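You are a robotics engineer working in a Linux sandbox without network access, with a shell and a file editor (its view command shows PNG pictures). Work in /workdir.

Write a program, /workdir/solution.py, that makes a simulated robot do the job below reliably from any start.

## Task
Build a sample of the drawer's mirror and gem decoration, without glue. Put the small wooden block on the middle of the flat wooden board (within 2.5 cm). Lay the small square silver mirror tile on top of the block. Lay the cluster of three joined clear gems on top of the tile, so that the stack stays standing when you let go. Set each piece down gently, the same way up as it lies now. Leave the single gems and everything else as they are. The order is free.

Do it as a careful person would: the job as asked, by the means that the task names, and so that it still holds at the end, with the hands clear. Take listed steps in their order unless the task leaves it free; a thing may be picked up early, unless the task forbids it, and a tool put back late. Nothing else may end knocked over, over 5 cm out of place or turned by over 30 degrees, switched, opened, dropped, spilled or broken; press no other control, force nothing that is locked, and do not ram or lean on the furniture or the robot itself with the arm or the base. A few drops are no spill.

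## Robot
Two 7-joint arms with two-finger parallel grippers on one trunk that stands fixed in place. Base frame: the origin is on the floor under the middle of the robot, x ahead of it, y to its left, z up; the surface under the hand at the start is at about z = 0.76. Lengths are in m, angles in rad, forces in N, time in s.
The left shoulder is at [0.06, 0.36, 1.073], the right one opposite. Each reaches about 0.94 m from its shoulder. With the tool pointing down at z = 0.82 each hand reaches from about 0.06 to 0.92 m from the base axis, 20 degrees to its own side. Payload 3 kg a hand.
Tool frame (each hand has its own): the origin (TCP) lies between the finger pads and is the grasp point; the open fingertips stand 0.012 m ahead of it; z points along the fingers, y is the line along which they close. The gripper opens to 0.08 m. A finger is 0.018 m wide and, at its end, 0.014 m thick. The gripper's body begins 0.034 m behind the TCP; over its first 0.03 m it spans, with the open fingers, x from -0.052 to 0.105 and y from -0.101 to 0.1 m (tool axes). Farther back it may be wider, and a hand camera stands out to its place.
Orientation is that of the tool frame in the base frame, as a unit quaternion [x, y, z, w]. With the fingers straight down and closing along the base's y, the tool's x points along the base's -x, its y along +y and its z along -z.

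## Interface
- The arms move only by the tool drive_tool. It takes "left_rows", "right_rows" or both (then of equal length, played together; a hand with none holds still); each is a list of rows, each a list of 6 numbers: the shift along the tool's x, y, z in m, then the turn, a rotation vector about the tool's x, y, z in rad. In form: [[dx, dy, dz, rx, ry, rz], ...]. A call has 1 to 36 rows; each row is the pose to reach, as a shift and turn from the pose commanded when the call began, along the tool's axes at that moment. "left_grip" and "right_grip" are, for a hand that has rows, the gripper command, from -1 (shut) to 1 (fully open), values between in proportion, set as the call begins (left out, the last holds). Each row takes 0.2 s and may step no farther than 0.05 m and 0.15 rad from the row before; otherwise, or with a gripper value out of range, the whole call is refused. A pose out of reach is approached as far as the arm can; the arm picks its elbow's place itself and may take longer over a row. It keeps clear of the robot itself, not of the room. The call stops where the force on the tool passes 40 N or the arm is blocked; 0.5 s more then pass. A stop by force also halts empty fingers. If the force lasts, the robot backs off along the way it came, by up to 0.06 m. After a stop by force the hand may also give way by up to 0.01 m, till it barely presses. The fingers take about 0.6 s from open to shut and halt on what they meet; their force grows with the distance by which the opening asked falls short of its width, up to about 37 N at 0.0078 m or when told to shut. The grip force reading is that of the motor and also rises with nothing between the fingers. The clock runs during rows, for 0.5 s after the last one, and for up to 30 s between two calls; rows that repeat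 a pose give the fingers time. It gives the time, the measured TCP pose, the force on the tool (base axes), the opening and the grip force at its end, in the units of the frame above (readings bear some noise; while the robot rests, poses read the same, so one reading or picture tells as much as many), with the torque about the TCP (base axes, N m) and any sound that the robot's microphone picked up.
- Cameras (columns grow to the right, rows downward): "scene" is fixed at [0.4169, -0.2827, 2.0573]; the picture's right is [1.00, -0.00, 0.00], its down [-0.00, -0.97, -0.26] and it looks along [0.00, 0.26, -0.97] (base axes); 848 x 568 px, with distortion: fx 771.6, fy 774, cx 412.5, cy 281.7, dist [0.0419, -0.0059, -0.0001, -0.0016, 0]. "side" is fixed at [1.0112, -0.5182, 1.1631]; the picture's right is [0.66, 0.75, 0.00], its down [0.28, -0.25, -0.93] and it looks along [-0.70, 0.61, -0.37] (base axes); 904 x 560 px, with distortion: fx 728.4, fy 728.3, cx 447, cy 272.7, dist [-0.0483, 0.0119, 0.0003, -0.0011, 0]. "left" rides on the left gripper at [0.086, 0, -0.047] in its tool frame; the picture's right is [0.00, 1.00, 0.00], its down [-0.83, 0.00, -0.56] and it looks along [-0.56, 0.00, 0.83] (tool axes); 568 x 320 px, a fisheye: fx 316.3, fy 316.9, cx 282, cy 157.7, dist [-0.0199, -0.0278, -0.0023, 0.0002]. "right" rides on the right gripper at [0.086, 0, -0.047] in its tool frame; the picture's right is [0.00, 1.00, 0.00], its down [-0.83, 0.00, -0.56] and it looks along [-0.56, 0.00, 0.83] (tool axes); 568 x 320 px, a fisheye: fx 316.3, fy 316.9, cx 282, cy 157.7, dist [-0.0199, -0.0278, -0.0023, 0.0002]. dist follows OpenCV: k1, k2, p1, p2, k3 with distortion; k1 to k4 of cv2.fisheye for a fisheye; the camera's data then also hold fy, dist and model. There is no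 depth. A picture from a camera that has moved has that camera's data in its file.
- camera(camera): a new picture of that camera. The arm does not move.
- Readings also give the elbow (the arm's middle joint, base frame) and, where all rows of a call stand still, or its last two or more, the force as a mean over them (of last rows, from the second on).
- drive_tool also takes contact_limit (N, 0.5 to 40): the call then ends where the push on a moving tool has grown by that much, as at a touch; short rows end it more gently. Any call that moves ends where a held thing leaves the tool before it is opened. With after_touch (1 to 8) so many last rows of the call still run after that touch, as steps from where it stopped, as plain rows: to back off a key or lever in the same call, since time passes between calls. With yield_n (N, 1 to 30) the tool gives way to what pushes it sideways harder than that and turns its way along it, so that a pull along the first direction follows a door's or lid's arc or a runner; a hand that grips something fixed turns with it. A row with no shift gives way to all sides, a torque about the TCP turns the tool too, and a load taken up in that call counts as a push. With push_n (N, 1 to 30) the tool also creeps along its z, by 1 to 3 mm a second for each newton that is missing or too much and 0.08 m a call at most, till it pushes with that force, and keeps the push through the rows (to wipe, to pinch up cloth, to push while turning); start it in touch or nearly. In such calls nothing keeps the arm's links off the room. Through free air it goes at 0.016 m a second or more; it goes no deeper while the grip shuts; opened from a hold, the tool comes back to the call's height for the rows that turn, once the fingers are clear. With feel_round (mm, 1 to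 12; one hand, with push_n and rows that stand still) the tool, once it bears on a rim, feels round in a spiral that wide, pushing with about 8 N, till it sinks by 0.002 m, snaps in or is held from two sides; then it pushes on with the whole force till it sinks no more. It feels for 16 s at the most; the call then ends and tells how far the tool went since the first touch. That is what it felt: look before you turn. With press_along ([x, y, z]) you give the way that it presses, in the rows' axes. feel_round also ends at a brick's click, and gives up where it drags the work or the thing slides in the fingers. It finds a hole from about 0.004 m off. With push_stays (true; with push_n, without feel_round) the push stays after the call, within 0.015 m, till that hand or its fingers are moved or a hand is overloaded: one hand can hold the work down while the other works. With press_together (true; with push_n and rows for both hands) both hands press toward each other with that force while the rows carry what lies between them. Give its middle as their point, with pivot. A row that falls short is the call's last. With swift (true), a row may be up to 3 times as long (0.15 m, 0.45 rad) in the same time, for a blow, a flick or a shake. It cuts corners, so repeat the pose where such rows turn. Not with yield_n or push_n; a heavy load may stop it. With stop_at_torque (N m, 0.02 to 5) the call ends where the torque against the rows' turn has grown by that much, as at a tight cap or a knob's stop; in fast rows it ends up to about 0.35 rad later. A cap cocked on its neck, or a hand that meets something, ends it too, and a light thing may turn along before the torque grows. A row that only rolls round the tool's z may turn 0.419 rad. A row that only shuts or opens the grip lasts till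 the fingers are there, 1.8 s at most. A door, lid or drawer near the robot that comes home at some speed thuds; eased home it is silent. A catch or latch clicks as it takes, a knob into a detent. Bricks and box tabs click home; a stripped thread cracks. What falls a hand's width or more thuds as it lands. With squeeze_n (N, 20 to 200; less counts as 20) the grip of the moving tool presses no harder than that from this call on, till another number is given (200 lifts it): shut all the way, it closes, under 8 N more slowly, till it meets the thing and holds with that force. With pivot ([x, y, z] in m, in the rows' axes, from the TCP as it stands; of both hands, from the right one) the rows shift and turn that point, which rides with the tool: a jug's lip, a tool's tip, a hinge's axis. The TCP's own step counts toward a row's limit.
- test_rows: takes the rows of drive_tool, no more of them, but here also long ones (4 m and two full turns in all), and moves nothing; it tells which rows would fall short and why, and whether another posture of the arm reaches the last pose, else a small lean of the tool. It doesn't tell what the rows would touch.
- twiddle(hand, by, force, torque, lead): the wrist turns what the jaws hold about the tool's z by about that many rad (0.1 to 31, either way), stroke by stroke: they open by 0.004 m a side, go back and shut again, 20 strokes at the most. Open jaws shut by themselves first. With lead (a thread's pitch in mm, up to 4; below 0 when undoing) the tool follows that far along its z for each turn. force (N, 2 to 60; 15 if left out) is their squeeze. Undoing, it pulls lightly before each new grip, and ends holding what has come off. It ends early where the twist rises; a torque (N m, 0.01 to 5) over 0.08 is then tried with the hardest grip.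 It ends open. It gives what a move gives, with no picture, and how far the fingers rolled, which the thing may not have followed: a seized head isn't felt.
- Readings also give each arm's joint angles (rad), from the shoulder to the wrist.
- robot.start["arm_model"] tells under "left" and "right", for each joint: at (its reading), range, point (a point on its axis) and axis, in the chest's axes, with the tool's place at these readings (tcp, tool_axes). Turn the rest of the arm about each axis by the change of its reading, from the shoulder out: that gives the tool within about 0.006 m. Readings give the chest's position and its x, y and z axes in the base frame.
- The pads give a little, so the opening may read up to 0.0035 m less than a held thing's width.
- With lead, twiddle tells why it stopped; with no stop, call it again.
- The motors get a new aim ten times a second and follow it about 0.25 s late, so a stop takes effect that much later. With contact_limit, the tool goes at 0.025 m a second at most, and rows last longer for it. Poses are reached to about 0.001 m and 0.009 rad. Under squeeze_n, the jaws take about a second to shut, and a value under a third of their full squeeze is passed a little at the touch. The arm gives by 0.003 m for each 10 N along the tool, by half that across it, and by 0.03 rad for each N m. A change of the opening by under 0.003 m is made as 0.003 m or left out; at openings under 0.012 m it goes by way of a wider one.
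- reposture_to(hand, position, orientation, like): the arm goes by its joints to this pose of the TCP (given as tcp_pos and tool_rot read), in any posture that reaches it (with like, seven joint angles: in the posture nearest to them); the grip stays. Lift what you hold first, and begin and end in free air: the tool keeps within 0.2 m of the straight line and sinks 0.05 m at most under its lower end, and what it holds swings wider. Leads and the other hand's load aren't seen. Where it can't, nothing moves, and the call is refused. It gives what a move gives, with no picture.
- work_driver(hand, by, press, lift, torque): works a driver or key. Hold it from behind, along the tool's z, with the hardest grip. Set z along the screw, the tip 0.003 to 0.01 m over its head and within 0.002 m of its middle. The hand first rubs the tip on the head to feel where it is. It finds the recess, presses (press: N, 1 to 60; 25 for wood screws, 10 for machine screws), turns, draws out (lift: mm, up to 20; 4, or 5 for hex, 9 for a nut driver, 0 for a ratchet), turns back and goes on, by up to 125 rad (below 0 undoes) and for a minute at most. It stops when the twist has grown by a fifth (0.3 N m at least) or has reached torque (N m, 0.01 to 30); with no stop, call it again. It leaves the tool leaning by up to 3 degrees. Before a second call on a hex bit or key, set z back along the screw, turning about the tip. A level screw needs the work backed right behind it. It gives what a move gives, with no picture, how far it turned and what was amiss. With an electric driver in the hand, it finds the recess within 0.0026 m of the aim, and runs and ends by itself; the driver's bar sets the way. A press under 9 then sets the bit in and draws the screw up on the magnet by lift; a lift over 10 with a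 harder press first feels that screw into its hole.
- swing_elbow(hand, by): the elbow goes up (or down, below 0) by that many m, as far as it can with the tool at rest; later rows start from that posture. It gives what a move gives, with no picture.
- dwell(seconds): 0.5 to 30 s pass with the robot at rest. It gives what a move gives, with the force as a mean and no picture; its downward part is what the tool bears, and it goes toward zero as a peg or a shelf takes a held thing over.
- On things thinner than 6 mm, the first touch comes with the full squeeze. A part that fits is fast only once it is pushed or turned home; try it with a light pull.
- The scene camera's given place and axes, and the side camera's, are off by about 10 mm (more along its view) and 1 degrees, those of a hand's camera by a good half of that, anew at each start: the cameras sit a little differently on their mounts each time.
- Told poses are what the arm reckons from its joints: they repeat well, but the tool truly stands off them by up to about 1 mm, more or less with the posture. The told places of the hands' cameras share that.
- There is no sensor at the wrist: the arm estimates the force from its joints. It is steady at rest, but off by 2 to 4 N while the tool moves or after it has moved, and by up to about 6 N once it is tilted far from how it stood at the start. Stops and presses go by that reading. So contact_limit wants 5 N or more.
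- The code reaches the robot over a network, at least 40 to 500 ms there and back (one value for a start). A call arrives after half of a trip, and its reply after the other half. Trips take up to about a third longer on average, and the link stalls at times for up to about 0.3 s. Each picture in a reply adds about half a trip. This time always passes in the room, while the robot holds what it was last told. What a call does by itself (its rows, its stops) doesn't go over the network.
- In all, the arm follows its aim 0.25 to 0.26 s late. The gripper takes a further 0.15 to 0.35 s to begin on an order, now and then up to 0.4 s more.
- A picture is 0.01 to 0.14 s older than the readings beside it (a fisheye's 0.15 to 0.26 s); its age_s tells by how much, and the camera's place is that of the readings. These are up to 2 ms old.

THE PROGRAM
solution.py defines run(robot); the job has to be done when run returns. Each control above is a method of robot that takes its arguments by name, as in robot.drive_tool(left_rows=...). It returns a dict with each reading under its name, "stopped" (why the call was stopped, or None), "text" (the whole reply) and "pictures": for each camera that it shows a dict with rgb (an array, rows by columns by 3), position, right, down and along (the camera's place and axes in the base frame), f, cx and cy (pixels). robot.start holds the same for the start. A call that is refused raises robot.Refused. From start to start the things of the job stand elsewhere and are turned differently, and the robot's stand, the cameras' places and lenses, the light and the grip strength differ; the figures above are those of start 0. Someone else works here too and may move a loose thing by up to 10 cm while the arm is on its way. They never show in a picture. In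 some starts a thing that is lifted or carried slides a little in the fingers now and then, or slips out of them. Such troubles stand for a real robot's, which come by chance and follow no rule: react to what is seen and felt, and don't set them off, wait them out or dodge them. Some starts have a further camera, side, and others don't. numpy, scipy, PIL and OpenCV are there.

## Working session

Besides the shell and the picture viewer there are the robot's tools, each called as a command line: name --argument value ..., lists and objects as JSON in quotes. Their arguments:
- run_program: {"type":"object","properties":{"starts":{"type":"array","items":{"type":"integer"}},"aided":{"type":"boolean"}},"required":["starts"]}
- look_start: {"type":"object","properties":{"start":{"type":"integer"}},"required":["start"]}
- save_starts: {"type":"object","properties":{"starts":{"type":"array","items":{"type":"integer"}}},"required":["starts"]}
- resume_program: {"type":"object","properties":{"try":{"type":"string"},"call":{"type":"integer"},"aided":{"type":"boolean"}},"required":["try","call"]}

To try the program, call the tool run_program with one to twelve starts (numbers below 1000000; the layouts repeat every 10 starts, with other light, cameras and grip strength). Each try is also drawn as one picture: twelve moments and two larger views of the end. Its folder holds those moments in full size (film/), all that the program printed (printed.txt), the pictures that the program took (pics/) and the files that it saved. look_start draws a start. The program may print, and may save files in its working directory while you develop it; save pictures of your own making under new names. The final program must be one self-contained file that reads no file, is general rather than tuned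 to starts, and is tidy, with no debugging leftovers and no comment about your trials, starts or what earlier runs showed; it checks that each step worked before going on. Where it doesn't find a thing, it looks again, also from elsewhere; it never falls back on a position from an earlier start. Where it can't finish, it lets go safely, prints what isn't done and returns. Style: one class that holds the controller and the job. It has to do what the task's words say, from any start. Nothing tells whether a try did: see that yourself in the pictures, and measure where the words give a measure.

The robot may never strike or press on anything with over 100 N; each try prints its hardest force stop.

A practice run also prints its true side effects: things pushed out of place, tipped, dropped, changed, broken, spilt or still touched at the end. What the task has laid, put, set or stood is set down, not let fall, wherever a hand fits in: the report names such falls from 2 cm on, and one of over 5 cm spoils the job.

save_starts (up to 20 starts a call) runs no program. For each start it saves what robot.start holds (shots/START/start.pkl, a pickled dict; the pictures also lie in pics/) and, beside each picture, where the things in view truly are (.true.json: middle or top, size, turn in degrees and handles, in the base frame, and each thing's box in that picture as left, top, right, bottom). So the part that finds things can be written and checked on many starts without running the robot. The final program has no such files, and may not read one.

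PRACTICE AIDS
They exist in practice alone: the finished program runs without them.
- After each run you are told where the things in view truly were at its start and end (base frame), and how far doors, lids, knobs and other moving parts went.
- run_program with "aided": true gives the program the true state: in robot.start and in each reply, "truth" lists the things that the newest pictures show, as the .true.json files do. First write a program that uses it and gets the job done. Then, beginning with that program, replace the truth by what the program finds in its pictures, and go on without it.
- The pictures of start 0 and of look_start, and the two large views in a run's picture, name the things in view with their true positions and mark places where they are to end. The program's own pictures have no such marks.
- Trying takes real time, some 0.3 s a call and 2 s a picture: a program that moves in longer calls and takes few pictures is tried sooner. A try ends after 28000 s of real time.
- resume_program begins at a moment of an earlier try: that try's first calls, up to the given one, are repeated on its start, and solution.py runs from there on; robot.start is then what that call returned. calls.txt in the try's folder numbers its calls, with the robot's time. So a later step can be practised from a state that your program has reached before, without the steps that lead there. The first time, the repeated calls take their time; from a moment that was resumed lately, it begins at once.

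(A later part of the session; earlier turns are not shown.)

```bash
cd /workdir/dev; ls; ls ../runs; sed -n 1,360p main.py
```

```text
base.py
build.sh
data.py
ed.py
ev.py
main.py
mont.py
mounts.pkl
off.py
pics.py
rep.py
t1.py
t10.py
t11.py
t12.py
t13.py
t14.py
t15.py
t16.py
t17.py
t18.py
t19.py
t2.py
t3.py
t4.py
t5.py
t6.py
t7.py
t8.py
t9.py
tail.py
tl.py
v1.py
v2.py
x_drop.py
x_sites.py
x_sweep.py
002_start0
003_start0
003_start1
003_start2
003_start3
003_start4
004_start0
004_start1
004_start6
005_start0
005_start3
005_start5
005_start7
007_start2
008_start2
008_start4
009_start10
009_start11
009_start12
009_start13
009_start14
009_start15
009_start16
009_start17
009_start18
009_start19
010_start20
010_start23
010_start26
010_start28
010_start29
011_start0
011_start1
011_start3
011_start5
011_start7
011_start8
012_start2
012_start4
012_start6
012_start9
"""Stack a wooden block, a mirror tile and a gem cluster on the middle of a wooden board.

The pose of a piece is [x, y, height of its underside, yaw] in the base frame; that of the
board is [x, y, yaw]. A step that fails raises RuntimeError, and the job goes on from what
the cameras show next.
"""

from collections import Counter
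from types import SimpleNamespace

import cv2
import numpy as np
from scipy.optimize import least_squares
from scipy.spatial.transform import Rotation

# The things of the job.
TABLE = 0.76
BOARD_HALF = np.array([0.100, 0.055])
BOARD_TOP = TABLE + 0.009
PIECES = ("block", "tile", "cluster")
HEIGHT = {"block": 0.024, "tile": 0.002, "cluster": 0.006}
WIDTH = {"block": 0.022, "tile": 0.024, "cluster": 0.036}
SYMMETRY = {"block": np.pi / 2, "tile": np.pi / 2, "cluster": 2 * np.pi / 3}
GEM_RADIUS, GEM_OFFSET = 0.010, 0.0118
GEM_ANGLES = np.arange(3) * 2 * np.pi / 3

# Where they are to end.
GOAL_LEVEL = {"block": BOARD_TOP, "tile": BOARD_TOP + 0.024, "cluster": BOARD_TOP + 0.026}
TOLERANCE = {"block": 0.012, "tile": 0.006, "cluster": 0.006}

# The robot.
SIDE = {"left": 1, "right": -1}
SHOULDER = {hand: np.array([0.06, 0.36 * side]) for hand, side in SIDE.items()}
NEAREST_X, EASY_REACH, FULL_REACH = 0.29, 0.76, 0.80
POINT_DOWN = Rotation.from_quat([0, 1, 0, 0])
FINGERTIP = 0.012
FULL_OPENING = 0.08
GRASP_HEIGHT = {"block": 0.012, "tile": 0.0, "cluster": 0.0}
SAFE_Z = 0.97
CARRY_LEVEL = TABLE + 0.016
WORK_CENTRE, WORK_REACH = np.array([0.56, 0.0]), np.array([0.32, 0.62])

WOOD_WARMTH = 0.29
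GOOD_MATCH, FAINT_MATCH = 0.48, 0.37
MAX_ROUNDS = 24


class SampleBuilder:
    """Controller and job."""

    def __init__(self, robot):
        self.robot = robot
        self.readings = robot.start
        self.hand = "left"
        self.yaw = 0.0
        self.asked_opening = FULL_OPENING
        self.mounts = {}
        self.neutral = {}
        self.outlines = {piece: self.outline(piece) for piece in PIECES}
        self.scene = None
        self.board = None
        self.where = {}
        self.built = 0
        self.held = None
        self.blocked_grasps = []
        self.failures = Counter()

    # ---------------------------------------------------------------- geometry

    @staticmethod
    def wrap(angle, period):
        return (angle + period / 2) % period - period / 2

    @staticmethod
    def heading(angle):
        return np.stack([np.cos(angle), np.sin(angle)], -1)

    @staticmethod
    def turned(vectors, angle):
        cos, sin = np.cos(angle), np.sin(angle)
        return np.asarray(vectors) @ np.array([[cos, sin], [-sin, cos]])

    @staticmethod
    def placed(points, poses):
        """The model's points at each of the poses."""
        cos, sin = np.cos(poses[:, 3]), np.sin(poses[:, 3])
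        one, nil = np.ones_like(cos), np.zeros_like(cos)
        turns = np.array([[cos, sin, nil], [-sin, cos, nil], [nil, nil, one]]).transpose(2, 0, 1)
        moved = points.reshape(-1, 3) @ turns + poses[:, None, :3]
        return moved.reshape(len(poses), *points.shape)

    def gem_rings(self, radius, z, span):
        """Points on the outer arc of each of the cluster's three gems."""
        arcs = self.heading(GEM_ANGLES[:, None] + np.linspace(-span, span, 9))
        xy = GEM_OFFSET * self.heading(GEM_ANGLES)[:, None] + radius * arcs
        return np.dstack([xy, np.full(xy.shape[:2], z)])

    def outline(self, piece):
        """A piece's edges as (start, end, normal, normal); one shows if either face does."""
        up = np.array([0, 0, 1.0])
        if piece == "cluster":
            rings = self.gem_rings(GEM_RADIUS, 0.001, 2.1)
            return np.array([(a, b, up, up) for ring in rings for a, b in zip(ring, ring[1:])])
        edges = []
        for out in np.array([(1.0, 0, 0), (0, 1, 0), (-1, 0, 0), (0, -1, 0)]):
            along = np.cross(up, out)
            if piece == "block":
                rims = ((0.011, HEIGHT[piece], up), (0.011, 0.0, out))
                corner = 0.011 * (out + along)
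                edges.append((corner + 0.002 * up, corner + 0.022 * up, out, along))
            else:
                rims = ((0.012, 0.001, up), (0.0106, HEIGHT[piece], up))
            for half, z, normal in rims:
                middle = half * out + z * up
                edges += [(middle, middle + s * half * along, normal, normal) for s in (-0.9, 0.9)]
        return np.array(edges)

    def rim_points(self, piece, pose):
        return self.placed(self.outlines[piece][:, :2], pose[None]).reshape(-1, 3)

    def face_points(self, piece):
        return self.outlines[piece][:, 1] * [0.6, 0.6, 0] + [0, 0, HEIGHT[piece]]

    def outside_board(self, xy):
        """Distance from the board's rim, below zero on the board."""
        return (abs(self.turned(xy - self.board[:2], -self.board[2])) - BOARD_HALF).max(-1)

    def outside_piece(self, piece, xy):
        pose = self.where[piece]
        local = self.turned(xy - pose[:2], -pose[3])
        if piece != "cluster":
            return abs(local).max(-1) - WIDTH[piece] / 2
        gems = GEM_OFFSET * self.heading(GEM_ANGLES)
        return np.linalg.norm(local[..., None, :] - gems, axis=-1).min(-1) - GEM_RADIUS

    def clearance(self, xy, level, piece):
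        """Least distance from the points to the board and other pieces that rise above level."""
        gaps = [self.outside_piece(other, xy).min() for other, pose in self.where.items()
                if other != piece and pose[2] + HEIGHT[other] > level + 0.001]
        if level < BOARD_TOP - 0.001:
            gaps.append(self.outside_board(xy).min())
        return min(gaps, default=1.0)

    def stack_middle(self):
        """Where the next piece belongs."""
        if not self.built:
            return self.board[:2]
        return np.mean([self.where[piece][:2] for piece in PIECES[:self.built]], axis=0)

    def shift_stack(self, shift):
        for piece in PIECES[:self.built]:
            self.where[piece][:2] += shift

    # ---------------------------------------------------------------- arms

    def reading(self, name):
        return np.array(self.readings[f"{self.hand}_{name}"])

    @property
    def position(self):
        return self.reading("tcp_pos")

    def send(self, rows, **options):
        """Play rows with the working hand; tells why they stopped early, if they did."""
        options[f"{self.hand}_rows"] = np.asarray(rows, float).tolist()
        self.readings = self.robot.drive_tool(**options)
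        return self.readings["stopped"]

    def drive(self, target, yaw=None, step=0.04, settle=1, **options):
        """Go straight to target with the fingers pointing down."""
        if yaw is not None:
            self.yaw = yaw
        to_tool = Rotation.from_quat(self.reading("tool_rot")).inv()
        shift = to_tool.apply(np.asarray(target) - self.position)
        turn = (to_tool * Rotation.from_euler("z", self.yaw) * POINT_DOWN).as_rotvec()
        count = np.ceil(max(np.linalg.norm(shift) / step, np.linalg.norm(turn) / 0.12, 1))
        count = min(count, 36 - settle)
        shares = np.minimum(np.arange(1, count + settle + 1) / count, 1)
        return self.send(shares[:, None] * np.r_[shift, turn], **options)

    def move(self, target, yaw=None, **options):
        """Like drive, but the hand has to get there."""
        for _ in range(2):
            stopped = self.drive(target, yaw, **options)
            if stopped:
                raise RuntimeError(f"the {self.hand} hand was stopped on its way")
            if np.linalg.norm(target - self.position) < 0.004:
                return
        raise RuntimeError(f"the {self.hand} hand does not reach {np.round(target, 2)}")

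    def within_reach(self, xy):
        """The nearest place that the working hand reaches at any height that it works at."""
        out = np.r_[max(xy[0], NEAREST_X), xy[1]] - SHOULDER[self.hand]
        return SHOULDER[self.hand] + out * min(1, EASY_REACH / np.linalg.norm(out))

    def travel(self, xy, z, yaw=0.0):
        """Take the empty hand somewhere: up first, across, and down ready to stop at a touch."""
        here = self.position
        near = np.linalg.norm(xy - here[:2]) < 0.08
        cruise = max(z, here[2] if near else SAFE_Z)
        rise = min(cruise, SAFE_Z)
        if rise > here[2] + 0.005:
            self.move(np.r_[here[:2] if near else self.within_reach(here[:2]), rise], settle=0)
        if abs(yaw - self.yaw) > 2.5:
            self.move(self.position, 0.0, settle=0)
        if np.linalg.norm(np.r_[xy, cruise] - self.position) > 0.003 or abs(yaw - self.yaw) > 0.02:
            self.move(np.r_[xy, cruise], yaw)
        if cruise > z + 0.002:
            self.move(np.r_[xy, z], yaw, step=0.01, contact_limit=12)

    def feel_down(self, expected, leeway):
        """Sink till the tool bears on something within leeway of the expected height.

        Gives the height of the touch, or None. A touch at an odd height has to repeat.
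        """
        xy, touch = self.position[:2], None
        upper, lower = expected + leeway + 0.001, expected - leeway - 0.003
        for _ in range(8):
            z = self.position[2]
            far = z > upper + 0.003
            goal = upper if far else max(lower, z - 0.017)
            if self.drive(np.r_[xy, goal], step=0.003 if far else 0.0005, settle=0, contact_limit=5):
                z = self.position[2]
                if abs(z - expected) < 0.0012 or (touch is not None and touch - z < 0.0006):
                    return z if abs(z - expected) < leeway else None
                touch = z
            elif goal == lower:
                break
        return None

    def set_opening(self, opening, rest=0):
        self.asked_opening = min(opening, FULL_OPENING)
        grip = {f"{self.hand}_grip": float(2 * self.asked_opening / FULL_OPENING - 1)}
        self.send(np.zeros((1, 6)), squeeze_n=20, **grip)
        if rest:
            self.send(np.zeros((rest, 6)))

    def open_fully(self):
        if self.asked_opening < FULL_OPENING:
            self.set_opening(FULL_OPENING)

    def gripping(self):
        return (self.reading("width") > self.asked_opening + 0.0005
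                and self.reading("gripper_force") > 2)

    def park(self):
        self.travel(np.array([0.30, 0.55 * SIDE[self.hand]]), 1.05)
        self.open_fully()

    def choose_hand(self, *places):
        """Work on with the hand that reaches these places best; the other one stays parked."""
        stretch = {hand: max(np.linalg.norm(xy - SHOULDER[hand]) for xy in places) for hand in SIDE}
        across = max(-SIDE[self.hand] * xy[1] for xy in places)
        best = min(stretch, key=stretch.get)
        if best != self.hand and (stretch[self.hand] > 0.74 or across > 0.2):
            self.park()
            self.hand = best

    # ---------------------------------------------------------------- pictures

    def look(self, camera=None):
        """Take a picture, by default with the working hand, and prepare it for measuring."""
        camera = camera or self.hand
        picture = self.robot.camera(camera=camera)["pictures"][camera]
        rgb = picture["rgb"].astype(np.float32)
        red, green, blue = np.moveaxis(np.log(rgb + 16), 2, 0)
        light, warm = (red + green + blue) / 3, red - blue
        bright = light > np.percentile(light, 60)
        neutral = np.percentile(warm[bright], 15)
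        if camera == "scene" or self.position[2] > SAFE_Z - 0.02:
            self.neutral[camera] = neutral
        neutral = min(neutral, self.neutral.get(camera, neutral) + 0.05)
        view = SimpleNamespace(
            camera=camera, lens=picture, slopes={}, yellow=rgb[..., 0] - rgb[..., 2],
            colour=np.dstack([light - np.median(light[bright]), warm - neutral,
                              green - (red + blue) / 2]),
            warmth=(warm - neutral) * np.interp(rgb[..., 0], (235, 255), (1, 1.4)).astype(np.float32),
            free=np.pad(np.ones_like(light[2:-2, 2:-2]), 2))
        view.grain = np.clip(np.hypot(*self.slopes(view, 0.7))[..., 0] / 0.2, 0, 1)
        self.remount(view, self.mounts.get(camera, np.zeros(6)))
        if camera == self.hand:
            self.mask_fingers(view)
        view.telling = view.free.copy()
        if self.board is not None:
            self.mask_board_rim(view)
        return view

    def look_from(self, xy, z, yaw=0.0):
        self.travel(self.within_reach(xy), z, yaw)
        if z > TABLE + 0.07:
            self.open_fully()
        return self.look()

    def mask_fingers(self, view):
        tool = Rotation.from_quat(self.reading("tool_rot"))
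        margin = 0.001 if view.camera in self.mounts else 0.006
        profile = ((-margin, 0.011 + margin), (0.014 + margin, 0.011 + margin),
                   (0.034 + margin, -0.03), (-margin, -0.03))
        for side in (-1, 1):
            corners = [(x, side * (self.reading("width") / 2 + y), z)
                       for x in (-0.008 - margin, 0.008 + margin) for y, z in profile]
            pixels = self.project(view, self.position + tool.apply(corners))
            cv2.fillConvexPoly(view.free, cv2.convexHull(np.round(pixels).astype(np.int32)), 0)

    def mask_board_rim(self, view):
        """Keep the board's own edges from passing for those of a piece."""
        corners = BOARD_HALF * [(1, 1), (-1, 1), (-1, -1), (1, -1)]
        rim = np.linspace(corners, np.roll(corners, -1, 0), 20).transpose(1, 0, 2).reshape(-1, 2)
        rim = self.board[:2] + self.turned(rim, self.board[2])
        for z in np.linspace(TABLE, BOARD_TOP, 4):
            pixels = self.project(view, np.c_[rim, np.full(len(rim), z)])
            cv2.polylines(view.telling, [np.round(pixels).astype(np.int32)], True, 0, 3)

    @staticmethod
    def remount(view, mount):
        """Correct the camera's told pose by a turn and a shift in its own axes."""
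        axes = np.array([view.lens[name] for name in ("right", "down", "along")])
        view.axes = Rotation.from_rotvec(mount[:3]).as_matrix() @ axes
        view.origin = np.array(view.lens["position"]) + mount[3:] @ axes

    @staticmethod
    def project(view, points):
        x, y, z = np.moveaxis(((points - view.origin) @ view.axes.T).astype(np.float32), -1, 0)
        lens = view.lens
        k = [float(value) for value in lens["dist"]]
        if lens["model"] == "fisheye":
            radius = np.maximum(np.hypot(x, y), 1e-9)
            angle = np.minimum(np.arctan2(radius, z), 1.3)
            s = angle * angle
            gain = angle * (1 + s * (k[0] + s * (k[1] + s * (k[2] + s * k[3])))) / radius
        else:
            z = np.maximum(z, 1e-3)
            s = np.minimum((x * x + y * y) / (z * z), 1)
            gain = (1 + s * (k[0] + s * k[1])) / z
        return np.stack([lens["cx"] + lens["f"] * gain * x, lens["cy"] + lens["fy"] * gain * y], -1)

    @staticmethod
    def sample(image, pixels):
        flat = pixels.reshape(-1, 2).astype(np.float32)
        padded = np.pad(flat, ((0, -len(flat) % 512), (0, 0))).reshape(-1, 512, 2)
        values = cv2.remap(image, padded, None, cv2.INTER_LINEAR).reshape(-1, *image.shape[2:])
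        return values[:len(flat)].reshape(*pixels.shape[:-1], *image.shape[2:])

    @staticmethod
    def slopes(view, blur):
        """Colour steps along the picture's columns and rows, at this blur in pixels."""
        blur = 2 ** (np.round(2 * np.log2(max(blur, 0.7))) / 2)
        if blur not in view.slopes:
            soft = cv2.GaussianBlur(view.colour, (0, 0), blur) * np.float32(1.25 * np.hypot(blur, 1))
            view.slopes[blur] = [cv2.Sobel(soft, -1, *way, ksize=1) for way in ((1, 0), (0, 1))]
        return view.slopes[blur]

    def mean_at(self, view, image, points):
        """Mean of the image over the visible ones of each set of points."""
        pixels = self.project(view, points)
        seen = self.sample(view.free, pixels) > 0.99
        return (self.sample(image, pixels) * seen).sum(-1) / np.maximum(seen.sum(-1), 1)

    def top_view(self, view, centre, reach, cell, z):
        """The picture laid flat at height z: places, their colour, and which are visible."""
```

```bash
cd /workdir/dev; sed -n 360,720p main.py
```

```text
        """The picture laid flat at height z: places, their colour, and which are visible."""
        counts = np.round(np.broadcast_to(reach, 2) / cell).astype(int)
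        x, y = np.meshgrid(*[c + cell * np.arange(-n, n + 1) for c, n in zip(centre, counts)])
        places = np.dstack([x, y, np.full_like(x, z)])
        pixels = self.project(view, places)
        seen = (self.sample(view.free, pixels) > 0.99).astype(np.float32)
        return places[..., :2], self.sample(view.colour, pixels), seen

    @staticmethod
    def woodiness(colour):
        warm = np.clip((colour[..., 1] - 0.1) / 0.25, 0, 1)
        return warm * np.clip((colour[..., 0] + 1.15) / 0.4, 0, 1)

    @staticmethod
    def mean_over(values, seen, shape):
        kernel = shape.astype(np.float32) / shape.sum()
        total, share = (cv2.filter2D(image, -1, kernel, borderType=cv2.BORDER_CONSTANT)
                        for image in (values * seen, seen))
        return total / np.maximum(share, 0.5)

    @staticmethod
    def peaks(score, places, count, apart):
        """Indices of the highest scores that lie apart from each other."""
        score, found = score.copy(), []
        for _ in range(count):
            found.append(np.unravel_index(score.argmax(), score.shape))
            score[np.linalg.norm(places - places[found[-1]], axis=-1) < apart] = -np.inf
        return found

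    # ---------------------------------------------------------------- seeing the board

    def board_guesses(self, view, centre, reach, count):
        """Poses at which a board-sized patch of wood stands out from its surroundings."""
        cell = 0.004
        places, colour, seen = self.top_view(view, centre, np.add(reach, 0.13), cell, BOARD_TOP)
        wood = self.woodiness(colour)
        window = np.dstack(np.meshgrid(*[cell * np.arange(-34, 35)] * 2))
        yaws, scores = np.radians(np.arange(0, 180, 5)), []
        for yaw in yaws:
            out = (abs(self.turned(window, -yaw)) - BOARD_HALF).max(-1)
            scores.append(self.mean_over(wood, seen, out < 0)
                          - self.mean_over(wood, seen, (out > 0) & (out < 0.02)))
        best, turn = np.max(scores, 0), np.argmax(scores, 0)
        best[(abs(places - centre) > reach).any(-1)] = -1
        return [np.r_[places[i], yaws[turn[i]]] for i in self.peaks(best, places, count, 0.12)]

    def board_rim(self, view, pose, slack):
        """Rays to where the wood ends near the board's rim, their sides, and the sides in view."""
        counts = (20, 36, 20, 36)
        normals, half = self.heading(pose[2] + np.arange(4) * np.pi / 2), np.tile(BOARD_HALF, 2)
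        side = np.repeat(np.arange(4), counts)
        along = np.concatenate([np.linspace(-0.92, 0.92, n) for n in counts]) * half[side - 1]
        rim = pose[:2] + normals[side] * half[side, None] + normals[side - 1] * along[:, None]
        steps = np.arange(-slack - 0.003, slack + 0.003, 0.0002)
        xy = rim[:, None] + steps[:, None] * normals[side, None]
        points = np.dstack([xy, np.full(xy.shape[:2], BOARD_TOP)])
        pixels = self.project(view, points)
        yellow = self.sample(cv2.GaussianBlur(view.yellow, (0, 0), 0.8), pixels)
        yellow = cv2.GaussianBlur(yellow, (13, 1), 2)
        seen = self.sample(cv2.erode(view.free, np.ones((7, 7))), pixels)[:, 4:-4] > 0.99
        drop = (yellow[:, :-8] - yellow[:, 8:]) * seen
        at = drop.argmax(1)
        good = (drop.max(1) > 12) & (at > 5) & (at < drop.shape[1] - 6)
        rays = (points[np.arange(len(at)), at + 4][good] - view.origin) @ view.axes.T
        return rays, side[good], side[seen.all(1)]

    def rim_misfit(self, view, pose, rim):
        rays, side = rim[0] @ view.axes, rim[1]
        xy = view.origin[:2] + rays[:, :2] * (BOARD_TOP - view.origin[2]) / rays[:, 2:]
        return ((xy - pose[:2]) * self.heading(pose[2] + side * np.pi / 2)).sum(1) - BOARD_HALF[side % 2]

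    def solve_board(self, views, rims, pose, mount=None):
        """The board's pose that fits the rims best; given a first guess of it, the mount as well."""
        def misfits(unknowns):
            if mount is not None:
                for view in views:
                    self.remount(view, unknowns[3:])
            errors = [self.rim_misfit(view, unknowns[:3], rim) / 0.0005 for view, rim in zip(views, rims)]
            return np.concatenate([*errors, (unknowns[:3] - pose) * [20, 20, 2], unknowns[3:] / 0.008])

        start = pose if mount is None else np.r_[pose, mount]
        unknowns = least_squares(misfits, start, loss="soft_l1", x_scale=0.01).x
        misfits(unknowns)
        return unknowns[:3], None if mount is None else unknowns[3:]

    def fit_board(self, view, pose):
        """The pose that best fits the rim near this one, and the rim points found on each side."""
        mount = None if view.camera in self.mounts else np.zeros(6)
        for slack in (0.018, 0.008, 0.003):
            rim = self.board_rim(view, pose, slack)
            pose, mount = self.solve_board([view], [rim], pose, mount)
        on_rim = abs(self.rim_misfit(view, pose, rim)) < 0.002
        return pose, np.bincount(rim[1][on_rim], minlength=4)

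    def spot_board(self, view, centre):
        """The board's pose if at least three of its sides show near centre."""
        pose, support = self.fit_board(view, self.board_guesses(view, centre, 0.16, 1)[0])
        return pose if np.sort(support)[1] >= 6 and support.sum() >= 45 else None

    def board_moved(self, view):
        """Check the board against its known pose, and follow it if it has left that."""
        _, found, in_view = self.board_rim(view, self.board, 0.004)
        found, in_view = np.bincount(found, minlength=4), np.bincount(in_view, minlength=4)
        if (found >= 0.4 * in_view - 2).all():
            return False
        guesses = (self.board, self.board_guesses(view, self.board[:2], 0.12, 1)[0])
        pose, support = max((self.fit_board(view, guess) for guess in guesses),
                            key=lambda fit: fit[1].sum())
        if support.sum() < found.sum() + 6:
            return False
        self.set_board(pose)
        return True

    def set_board(self, pose):
        if self.board is not None:
            self.shift_stack(pose[:2] - self.board[:2])
        self.board = pose

    def calibrate(self, board):
        """Find how the hand's camera truly sits from several views of the board."""
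        views, rims = [], []
        for shift, z, yaw in (((-0.03, 0.08), 0.95, 0.0), ((-0.03, -0.08), 0.95, 0.0),
                              ((-0.01, 0.02), 0.93, -1.0), ((-0.01, -0.02), 0.93, 1.0), (0, 0.86, 0.0)):
            view = self.look_from(board[:2] + shift, z, yaw)
            pose = self.spot_board(view, board[:2])
            if pose is not None:
                board = np.r_[pose[:2], board[2] + self.wrap(pose[2] - board[2], np.pi)]
                views.append(view)
                rims.append(self.board_rim(view, board, 0.003))
        if len(views) < 4:
            return False
        mount = np.zeros(6)
        for _ in range(3):
            board, mount = self.solve_board(views, rims, board, mount)
            errors = [self.rim_misfit(view, board, rim) for view, rim in zip(views, rims)]
            rims = [self.board_rim(view, board, 0.002) for view in views]
        if any(len(error) < 30 or np.median(abs(error)) > 0.0007 for error in errors):
            return False
        self.mounts[self.hand] = mount
        self.set_board(board)
        return True

    # ---------------------------------------------------------------- seeing the pieces

    def square_score(self, slopes, half, cell):
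        """How well the four edges of a square show around each place of a top view."""
        window = np.dstack(np.meshgrid(*[cell * np.arange(-10, 11)] * 2))
        size, best = slopes[0].shape[1::-1], 0
        for yaw in np.radians(np.arange(0, 90, 10)):
            weakness = 0
            for angle in (yaw, yaw + np.pi / 2):
                cos, sin = self.heading(angle).astype(np.float32)
                u, v = np.moveaxis(self.turned(window, -angle), 2, 0)
                line = (np.exp(-2 * (u / cell) ** 2) * (abs(v) < 0.009)).astype(np.float32)
                line /= line.sum()
                across = cv2.filter2D(slopes[0] * cos + slopes[1] * sin, -1, line)
                along = cv2.filter2D(np.linalg.norm(slopes[1] * cos - slopes[0] * sin, axis=2), -1, line)
                edge = cv2.dilate(np.linalg.norm(across, axis=2) - 0.7 * along, np.ones((2, 2)))
                edge = np.log1p(np.clip(edge, 0, 0.2) / 0.01)
                for reach in (-half / cell, half / cell):
                    shift = np.array([[1, 0, reach * cos], [0, 1, reach * sin]])
                    weakness = weakness + 1 / (0.2 + cv2.warpAffine(edge, shift, size))
            best = np.maximum(best, 1.25 / weakness)
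        return best

    def candidates(self, view, piece, centre, reach, count):
        """Points of the picture that look most like the top of the piece."""
        cell = 0.0015 if view.camera == "scene" else 0.001
        z = TABLE + 0.004 + HEIGHT[piece]
        places, colour, seen = self.top_view(view, centre, np.add(reach, 0.04), cell, z)
        seen = cv2.erode(seen, np.ones((5, 5)))
        soft = cv2.GaussianBlur(colour, (0, 0), 0.8)
        slopes = [cv2.Sobel(soft, -1, *way, ksize=1) * seen[..., None] for way in ((1, 0), (0, 1))]
        wood, grain = self.woodiness(colour), np.clip(np.hypot(*slopes)[..., 0] / 0.12, 0, 1)
        radius = np.hypot(*np.meshgrid(*[np.arange(-0.039, 0.0391, cell)] * 2))

        def ring(values, inner, outer):
            return self.mean_over(values, seen, (radius >= inner) & (radius < outer))

        if piece == "block":
            score = ring(wood, 0, 0.009) - 0.5 * ring(wood, 0.027, 0.037) - 0.5
            score += 0.7 * self.square_score(slopes, 0.011, cell) - 0.5 * ring(grain, 0.027, 0.037)
        elif piece == "tile":
            busy = np.maximum(grain, colour[..., 0] < -0.9)
            warm, blue = (np.interp(colour[..., 1], span, ends).astype(np.float32)
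                          for span, ends in (((0.25, 0.4), (0, 1)), ((-0.3, -0.1), (1, 0))))
            score = self.square_score(slopes, 0.011, cell) - 0.3 * ring(grain, 0, 0.007)
            score -= 0.8 * ring(busy, 0.02, 0.032) + 0.5 * (ring(warm, 0, 0.009) + ring(blue, 0, 0.032))
        else:
            score = ring(grain * (1 - 0.7 * wood), 0, 0.018) - ring(grain, 0.026, 0.038)
        score[(abs(places - centre) > reach).any(-1) | (seen < 1)] = -1
        return [np.r_[places[i], z] for i in self.peaks(score, places, count, 0.025)]

    def match(self, view, piece, poses, blur, model=None):
        """For each pose, how well the picture shows the piece there, from about 0 to 1."""
        edges = self.placed(self.outlines[piece] if model is None else model, poses)
        sight = view.origin - edges[:, :, 0]
        facing = ((edges[:, :, 2:] - poses[:, None, None, :3]) * sight[:, :, None]).sum(-1).max(-1)
        ends = self.project(view, edges[:, :, :2])
        run = ends[:, :, 1] - ends[:, :, 0]
        length = np.linalg.norm(run, axis=-1) + 1e-6
        count = 2 if piece == "cluster" else 4
        shares = (np.arange(count, dtype=np.float32) + 0.5) / count
        pixels = ends[:, :, :1] + run[:, :, None] * shares[:, None]
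        scale = view.lens["f"] / np.linalg.norm(view.origin - poses[0, :3])
        dx, dy = (self.sample(slope, pixels).mean(2) for slope in self.slopes(view, blur * scale))
        step = np.linalg.norm(dx * run[..., 1:] - dy * run[..., :1], axis=-1) / length
        strength = np.log1p(np.minimum(step, 0.5) / 0.03) / np.log1p(0.5 / 0.03)
        hidden = (self.sample(view.telling, pixels) < 0.99).mean(2)
        strength += np.minimum(2 * hidden, 1) * (0.3 - strength)
        weight = (facing > 0.05 * np.linalg.norm(sight, axis=-1)) * np.minimum(length / (0.008 * scale), 1)
        score = (strength * weight).sum(1) / np.maximum(weight.sum(1), 1e-6)
        if piece == "cluster":
            facets = np.r_[self.gem_rings(0.008, 0.002, 1.75), self.gem_rings(0.004, 0.004, 1.75)]
            grain = cv2.GaussianBlur(view.grain, (0, 0), max(0.5, blur * scale))
            inside, around = (self.mean_at(view, grain, self.placed(points.reshape(-1, 3), poses))
                              for points in (facets, self.gem_rings(0.0135, 0.001, 1.75)))
            return (score + inside - around) / 2
        face = self.placed(self.face_points(piece), poses)
        woodier = self.mean_at(view, view.warmth - WOOD_WARMTH, face)
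        wrong = -woodier if piece == "block" else woodier
        return score - np.clip(5 * wrong, 0, 0.6)

    def fit(self, view, piece, guess, reach):
        """Score and pose of the best match within reach of the guess, at the guess's height."""
        def around(centre, count, step, turns):
            shifts = step * np.arange(-count, count + 1)
            return centre + np.stack(np.meshgrid(shifts, shifts, [0], turns), -1).reshape(-1, 4)

        poses = around(guess, round(reach / 0.0015), 0.0015, np.arange(0, SYMMETRY[piece], 0.131))
        scores = self.match(view, piece, poses, 0.001)
        fits = []
        for i in self.peaks(scores, poses * [1, 1, 0, 0.01], 3, 0.0028):
            pose = poses[i]
            for step, blur in ((0.0006, 0.0005), (0.0002, 0.0003)):
                near = around(pose, 2, step, np.arange(-2, 3) * step / 0.014)
                near_scores = self.match(view, piece, near, blur)
                pose = near[near_scores.argmax()]
            fits.append((near_scores.max(), pose))
        score, pose = max(fits, key=lambda fit: fit[0])
        from_afar = view.origin[2] - pose[2] > 0.13
        return score - from_afar * self.doubt(view, piece, pose), pose

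    def doubt(self, view, piece, pose):
        """How much speaks for a look-alike: clutter around it, or a pattern on a plain face."""
        busy = np.linalg.norm(np.hypot(*self.slopes(view, 1.0)), axis=2)
        around = view.telling.copy()
        for name, known in [*self.where.items(), (piece, pose)]:
            hull = cv2.convexHull(np.round(self.project(view, self.rim_points(name, known))).astype(np.int32))
            cv2.fillConvexPoly(around, hull, 0)
            cv2.polylines(around, [hull], True, 0, 5)
        radii = np.linspace(0, 0.014, 5) + (0.026 if piece == "cluster" else 0.021)
        ring = (radii[:, None, None] * self.heading(np.arange(36) * np.pi / 18)).reshape(-1, 2)
        pixels = self.project(view, pose[:3] + np.pad(ring, ((0, 0), (0, 1))))
        seen = self.sample(around, pixels) > 0.99
        clutter = (self.sample(busy, pixels)[seen] > 0.12).sum() / max(seen.sum(), 1)
        pattern = 0.0
        if piece != "cluster":
            face = self.placed(self.face_points(piece), pose[None])
            pattern = self.mean_at(view, (busy > 0.15).astype(np.float32), face)[0]
        return 1.2 * max(clutter - 0.05, 0) + 0.6 * max(pattern - 0.2, 0)

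    def resting_poses(self, view, piece, top):
        """The ways the piece can lie on the table or the board with its top seen at this point."""
        poses = []
        for level, way in ((TABLE, 1), (BOARD_TOP, -1)):
            share = (level + HEIGHT[piece] - view.origin[2]) / (top[2] - view.origin[2])
            xy = (view.origin + share * (top - view.origin))[:2]
            reached = np.linalg.norm(xy - SHOULDER[self.hand]) < FULL_REACH
            if reached and way * self.outside_board(xy) > -0.004:
                poses.append(np.r_[xy, level, 0])
        return poses

    def spot(self, view, piece, centre, reach):
        """Poses at which the picture may show the piece, the likeliest first."""
        fits = [self.fit(view, piece, guess, 0.006)
                for top in self.candidates(view, piece, centre, reach, 3)
                for guess in self.resting_poses(view, piece, top)]
        fits.sort(key=lambda fit: -fit[0])
        return [pose for score, pose in fits if score > FAINT_MATCH][:3]

    def confirm(self, piece, guess, outlooks, least=GOOD_MATCH, seen=()):
        """Look at the guessed piece from each (shift, height, yaw) till two sightings agree.

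        Gives the last view, with the piece's pose in it, or None.
        """
        seen = list(seen)
        for shift, z, yaw in outlooks:
            view = self.look_from(guess[:2] + shift, z, yaw)
            score, view.pose = self.fit(view, piece, guess, 0.009)
            if score > least:
                if any(np.linalg.norm(view.pose[:2] - other[:2]) < 0.005 for other in seen):
                    return view
                seen.append(view.pose)
        return None

    def close_in(self, piece, guess, yaw):
        """Check from both sides that the guessed piece lies low, then look at it from close by."""
        high = [(self.turned([-0.01, aside], yaw), SAFE_Z, yaw) for aside in (0.045, -0.045)]
        view = self.confirm(piece, guess, high, FAINT_MATCH)
        if view is None:
            return None
        close = [(0, guess[2] + height, yaw + turn) for height, turn in ((0.14, 0), (0.10, 0), (0.12, -0.7))]
        return self.confirm(piece, view.pose, close, seen=[view.pose])

    # ---------------------------------------------------------------- searching

    def sweep(self):
        """Places from which the hand cameras together see the whole work area."""
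        places = [np.array([x, y]) for x in (0.46, 0.62, 0.30, 0.76) for y in (0.13, 0.40)]
        for side in (SIDE[self.hand], -SIDE[self.hand]):
            yield from (xy * [1, side] for xy in places)

    def survey(self):
        self.park()
        self.scene = self.look("scene")

    def find_board(self):
        """Find the board, and calibrate the working hand's camera on it if that is still to do."""
        def lookouts():
            if self.board is not None:
                yield from [self.board[:2]] * 2
                self.survey()
            yield from (pose[:2] for pose in self.board_guesses(self.scene, WORK_CENTRE, WORK_REACH, 3))
            yield from self.sweep()

        for xy in lookouts():
            self.choose_hand(xy)
            try:
                pose = self.spot_board(self.look_from(xy - [0.03, 0], SAFE_Z), xy)
                if pose is not None and self.hand in self.mounts:
                    return self.set_board(pose)
                if pose is not None and self.calibrate(pose):
                    return None
            except RuntimeError as trouble:
                print(f"Looking for the board: {trouble}.")
        raise LookupError("the board was not found")

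    def lookouts(self, piece):
        """Places and hand yaws from which to look for a piece, the most promising first."""
        if piece in self.where:
            last = self.where[piece][:2]
            yield from ((last, yaw) for yaw in (0.0, 1.2, -1.2))
            self.survey()
        for top in self.candidates(self.scene, piece, WORK_CENTRE, WORK_REACH, 4):
            yield top[:2], 0.0
        for yaw in (0.0, 0.8):
            yield from ((xy, yaw) for xy in self.sweep())

    def find(self, piece):
        """Search till the piece is seen from close by; returns that view."""
        for xy, yaw in self.lookouts(piece):
            self.choose_hand(xy, self.board[:2])
            if self.hand not in self.mounts:
                self.find_board()
            try:
                view = self.look_from(xy - 0.03 * self.heading(yaw), SAFE_Z, yaw)
                for guess in self.spot(view, piece, xy + 0.025 * self.heading(yaw), 0.16):
                    close = self.close_in(piece, guess, yaw)
                    if close is not None:
                        self.where[piece] = close.pose
```

```bash
cd /workdir/dev; sed -n 720,1100p main.py
```

```text
                        self.where[piece] = close.pose
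                        return close
            except RuntimeError as trouble:
                print(f"Looking for the {piece}: {trouble}.")
        raise LookupError(f"the {piece} was not found")

    # ---------------------------------------------------------------- picking up

    def grasp_option(self, piece, pose, yaw, shift):
        """A grasp at this hand yaw, shifted along the finger width, with the room that it has."""
        across = self.turned(self.rim_points(piece, pose)[:, :2] - pose[:2], -yaw)[:, 1]
        middle, half = (across.max() + across.min()) / 2, np.ptp(across) / 2
        xy = pose[:2] + self.turned([shift, middle], yaw)
        finger = np.dstack(np.meshgrid(np.linspace(-0.009, 0.009, 10), half + np.linspace(0, 0.021, 12)))
        swept = xy + self.turned(np.r_[finger, -finger], yaw)
        level = pose[2] + GRASP_HEIGHT[piece]
        return SimpleNamespace(
            xy=xy, yaw=yaw, shift=shift, opening=2 * half + 0.010, offset=-np.array([shift, middle]),
            swept=swept, room=self.clearance(swept, level, piece))

    def plan_grasp(self, view, piece, pose):
        """The best square grasp; failing that, one that only serves to move the piece into the open."""
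        def cost(grasp):
            landing = grasp.swept[np.tile(np.arange(12) > 1, 2)].reshape(-1, 2)
            clutter = self.mean_at(view, (view.grain > 0.5).astype(np.float32),
                                   np.c_[landing, np.full(len(landing), pose[2])])
            blocked = sum(np.linalg.norm(xy - pose[:2]) < 0.01 and abs(self.wrap(yaw - grasp.yaw, np.pi)) < 0.3
                          for xy, yaw in self.blocked_grasps)
            return (abs(grasp.yaw) + 8 * clutter + 3 * blocked + 200 * abs(grasp.shift)
                    - 500 * min(grasp.room, 0.004))

        spacing = np.pi / 3 if piece == "cluster" else np.pi / 2
        yaws = self.wrap(pose[3] + np.pi / 2, spacing) + spacing * np.arange(-2, 3)
        options = [self.grasp_option(piece, pose, yaw, 0.0) for yaw in yaws if abs(yaw) < 1.7]
        options = [grasp for grasp in options if grasp.room > 0.0015]
        leaning = piece != "block" and self.clearance(self.rim_points(piece, pose)[:, :2], pose[2], piece) < -0.001
        square = bool(options) and not leaning
        if not square:
            options = [self.grasp_option(piece, pose, yaw, shift)
                       for yaw in np.radians(np.arange(-90, 91, 5)) for shift in np.linspace(-0.012, 0.012, 13)]
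        grasp = min(options, key=cost)
        grasp.square = square
        return grasp

    def pick(self, view, piece):
        """Take the piece that this view shows; tells whether it sits square in the fingers."""
        pose = self.where[piece]
        grasp = self.plan_grasp(view, piece, pose)
        self.blocked_grasps.append((pose[:2], grasp.yaw))
        standing = [other[2] + HEIGHT[name] for name, other in self.where.items()
                    if np.linalg.norm(other[:2] - pose[:2]) < 0.08]
        self.travel(grasp.xy, max(pose[2] + 0.04, max(standing) + FINGERTIP + 0.005), grasp.yaw)
        score, closer = self.fit(self.look(), piece, pose, 0.006)
        if score < FAINT_MATCH:
            self.blocked_grasps.pop()
            raise RuntimeError(f"the {piece} is no longer where it was")
        if grasp.square and score > GOOD_MATCH:
            pose = self.where[piece] = closer
            spacing = np.pi / 3 if piece == "cluster" else np.pi / 2
            yaw = grasp.yaw + self.wrap(pose[3] + np.pi / 2 - grasp.yaw, spacing)
            grasp = self.grasp_option(piece, pose, yaw, 0.0)
            grasp.square = True
        self.set_opening(grasp.opening)
        self.move(np.r_[grasp.xy, self.position[2]], grasp.yaw)

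        z = pose[2] + GRASP_HEIGHT[piece] + FINGERTIP
        if piece == "block" or pose[2] > BOARD_TOP:
            self.move(np.r_[grasp.xy, z + 0.0003], step=0.002, contact_limit=7)
        elif self.feel_down(z, 0.002) is None:
            raise RuntimeError(f"the fingers did not come down beside the {piece}")
        self.blocked_grasps.pop()

        self.set_opening(WIDTH[piece] - 0.0022, rest=3)
        if self.reading("width") > self.asked_opening + 0.0005 and self.reading("gripper_force") < 8:
            self.set_opening(self.asked_opening - 0.003, rest=3)
        if not self.gripping():
            raise RuntimeError(f"the fingers missed the {piece}")
        self.held = SimpleNamespace(
            piece=piece, offset=grasp.offset, yaw=pose[3] - grasp.yaw,
            depth=FINGERTIP + GRASP_HEIGHT[piece])
        return grasp.square and self.reading("width") < WIDTH[piece] + 0.002

    # ---------------------------------------------------------------- carrying and setting down

    def held_pose(self):
        held = self.held
        return np.r_[self.position[:2] + self.turned(held.offset, self.yaw),
                     self.position[2] - held.depth, held.yaw + self.yaw]

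    def move_piece(self, xy, level, yaw=None):
        """Carry the held piece so that its middle comes to xy and its underside to level."""
        held = self.held
        offset = self.turned(held.offset, self.yaw if yaw is None else yaw)
        try:
            self.move(np.r_[xy - offset, level + held.depth], yaw, step=0.02, settle=0)
        finally:
            self.check_hold()

    def check_hold(self):
        piece = self.held.piece
        self.where[piece] = self.held_pose()
        if not self.gripping():
            self.held = None
            raise RuntimeError(f"the {piece} slipped out of the fingers")

    def measure_slide(self, view):
        """See how far the piece has slid: the block down the fingers, the tile across them."""
        held, pose = self.held, self.held_pose()
        edges = self.outlines[held.piece]
        run = self.turned(edges[:, 1, :2] - edges[:, 0, :2], held.yaw)
        if held.piece == "block":
            slides, way = np.arange(-0.003, 0.0121, 0.0004), np.array([0, 0, -1, 0])
        else:
            slides, way = np.arange(-0.012, 0.0121, 0.0004), np.r_[self.heading(self.yaw), 0, 0]
        scores = self.match(view, held.piece, pose + slides[:, None] * way, 0.0005, edges[abs(run[:, 1]) > 0.005])
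        slide = slides[(scores - 5 * abs(slides)).argmax()]
        if held.piece == "block":
            held.depth += max(slide, 0)
        else:
            held.offset = held.offset + [slide, 0]

    def carry_block(self):
        """Take the block to the board's middle, with a look before and after the board's rim."""
        self.move_piece(self.held_pose()[:2], CARRY_LEVEL)
        for _ in range(8):
            path = np.linspace(self.held_pose()[:2], self.board[:2], 200)
            gaps = self.outside_board(path)
            marks = [mark for mark in (0.025, -0.015) if gaps[0] > mark + 0.008]
            self.move_piece(path[np.argmax(gaps < marks[0])] if marks else path[-1], CARRY_LEVEL, 0.0)
            view = self.look()
            self.board_moved(view)
            self.measure_slide(view)
            if np.linalg.norm(self.held_pose()[:2] - self.board[:2]) < 0.005:
                return
            if self.held.depth > FINGERTIP + GRASP_HEIGHT["block"] + 0.0055:
                raise RuntimeError("the block slid down in the fingers")
        raise RuntimeError("the middle of the board was not reached")

    def carry_to_stack(self):
        """Take the held piece to just above the stack, with a look at both on the way.

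        It goes low and round the stack to its far side, where the camera has both in view.
        """
        piece, below = self.held.piece, PIECES[self.built - 1]
        above = GOAL_LEVEL[piece] + 0.005
        start = self.held_pose()[:2] - self.stack_middle()
        level = CARRY_LEVEL if np.linalg.norm(start) > 0.06 else above
        side = np.copysign(1, start[1])
        self.move_piece(self.held_pose()[:2], level)
        if level < above and start[0] < 0.05:
            if abs(start[1]) < 0.06:
                self.move_piece(self.stack_middle() + [start[0], 0.07 * side], level)
            self.move_piece(self.stack_middle() + [0.05, 0.07 * side], level, 0.0)
        self.move_piece(self.stack_middle() + [0.05, 0.025 * side], level, 0.0)
        view = self.look()
        if piece == "tile":
            self.measure_slide(view)
        moved = self.board_moved(view)
        score, pose = self.fit(view, below, self.where[below], 0.006)
        if score > GOOD_MATCH:
            self.shift_stack(pose[:2] - self.where[below][:2])
        elif moved or not self.failures[below]:
            self.failures[below] += 1
            self.set_aside()
            raise RuntimeError(f"the {below} was not seen in its place")
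        if abs(self.held.offset[0]) > 0.007:
            self.set_aside()
            raise RuntimeError(f"the {piece} slid too far in the fingers")
        if level < above:
            self.move_piece(self.held_pose()[:2], above)
        self.move_piece(self.stack_middle(), above)

    def set_down(self, level, leeway):
        """Lower the held piece and let go of it if it comes to rest within leeway of level."""
        touch = self.feel_down(level + self.held.depth, leeway)
        self.check_hold()
        if touch is None:
            return False
        if self.held.piece == "tile":
            # A fingertip may bear on the block as well, and would drag it along as it opens.
            self.drive(self.position + [0, 0, 0.001])
        self.held = None
        self.withdraw()
        return True

    def withdraw(self):
        """Open a little and rise clear of whatever is between the fingers."""
        if self.asked_opening < FULL_OPENING:
            self.set_opening(max(self.reading("width"), self.asked_opening) + 0.008)
        self.drive(self.position + [0, 0, 0.035], step=0.007, settle=0)

    def set_aside(self):
        """Lay the held piece on the nearer free end of the board."""
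        here = self.held_pose()
        ends = self.board[:2] + np.outer([-0.065, 0.065], self.heading(self.board[2]))
        end = min(ends, key=lambda xy: np.linalg.norm(xy - here[:2])
                  - min(self.clearance(xy, BOARD_TOP, self.held.piece), 0.04) * 10)
        path = np.linspace(here[:2], end, 20)
        level = CARRY_LEVEL
        if self.built and np.linalg.norm(path - self.stack_middle(), axis=1).min() < 0.055:
            level = GOAL_LEVEL[PIECES[self.built]] + 0.005
        self.move_piece(here[:2], level)
        self.move_piece(end, level)
        if not self.set_down(BOARD_TOP, 0.012):
            raise RuntimeError("the end of the board was not felt")

    def let_go(self):
        """After a failed step: set down what is still held and lift the hand clear."""
        if self.held is not None and self.gripping():
            self.feel_down(TABLE + self.held.depth, 0.016)
            self.where[self.held.piece] = self.held_pose()
        self.held = None
        if self.position[2] < TABLE + 0.08:
            self.withdraw()

    # ---------------------------------------------------------------- the job

    def in_place(self, piece):
        pose = self.where[piece]
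        return (abs(pose[2] - GOAL_LEVEL[piece]) < 0.001
                and np.linalg.norm(pose[:2] - self.stack_middle()) < TOLERANCE[piece])

    def see_on_stack(self, piece):
        """If the piece was last at the stack, a close view that shows it there at its height."""
        if piece not in self.where or np.linalg.norm(self.where[piece][:2] - self.stack_middle()) > 0.025:
            return None
        z = GOAL_LEVEL[piece]
        view = self.confirm(piece, np.r_[self.where[piece][:2], z, 0], (
            (0, z + 0.06, 0.0), (0, z + 0.13, 0.0), (0, z + 0.13, 0.7), (0, z + 0.07, 0.7)))
        if view is not None:
            self.where[piece] = view.pose
        return view

    def take_stock(self):
        """After a failed step: find the board again and see how much of the stack still stands."""
        self.find_board()
        if self.see_on_stack(PIECES[self.built]) is None:
            while self.built and self.see_on_stack(PIECES[self.built - 1]) is None:
                self.built -= 1

    def lay(self, piece):
        """One attempt at getting the next piece into its place and seeing it there."""
        view = self.see_on_stack(piece) or self.find(piece)
        if not self.in_place(piece):
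            if not self.pick(view, piece):
                return self.set_aside()
            if piece == "block":
                self.carry_block()
            else:
                self.carry_to_stack()
            if not self.set_down(GOAL_LEVEL[piece], 0.008 if piece == "block" else 0.0025):
                self.set_aside()
                raise RuntimeError(f"the {piece} met no support at the right height")
            view = self.see_on_stack(piece)
            if view is None:
                raise RuntimeError(f"the {piece} is not where it was set down")
        if self.board_moved(view):
            raise RuntimeError("the board has moved")
        if self.in_place(piece):
            self.built += 1
        return None

    def build(self):
        self.hand = "right"
        self.park()
        self.hand = "left"
        self.survey()
        self.find_board()
        in_doubt = False
        for _ in range(MAX_ROUNDS):
            try:
                if in_doubt:
                    self.take_stock()
                    in_doubt = False
                self.lay(PIECES[self.built])
            except RuntimeError as trouble:
                print(f"Trying again: {trouble}.")
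                self.let_go()
                in_doubt = True
            if self.built == len(PIECES):
                return

    def run(self):
        try:
            self.build()
        except (LookupError, RuntimeError, self.robot.Refused) as trouble:
            print(f"Giving up: {trouble}.")
        try:
            self.let_go()
            self.park()
        except (RuntimeError, self.robot.Refused) as trouble:
            print(f"The hand could not be parked: {trouble}.")
        if self.built == len(PIECES):
            print("Done: block, tile and cluster stand stacked on the middle of the board.")
        else:
            print(f"Not done: the {', '.join(PIECES[self.built:])} could not be put in place.")


def run(robot):
    SampleBuilder(robot).run()
```

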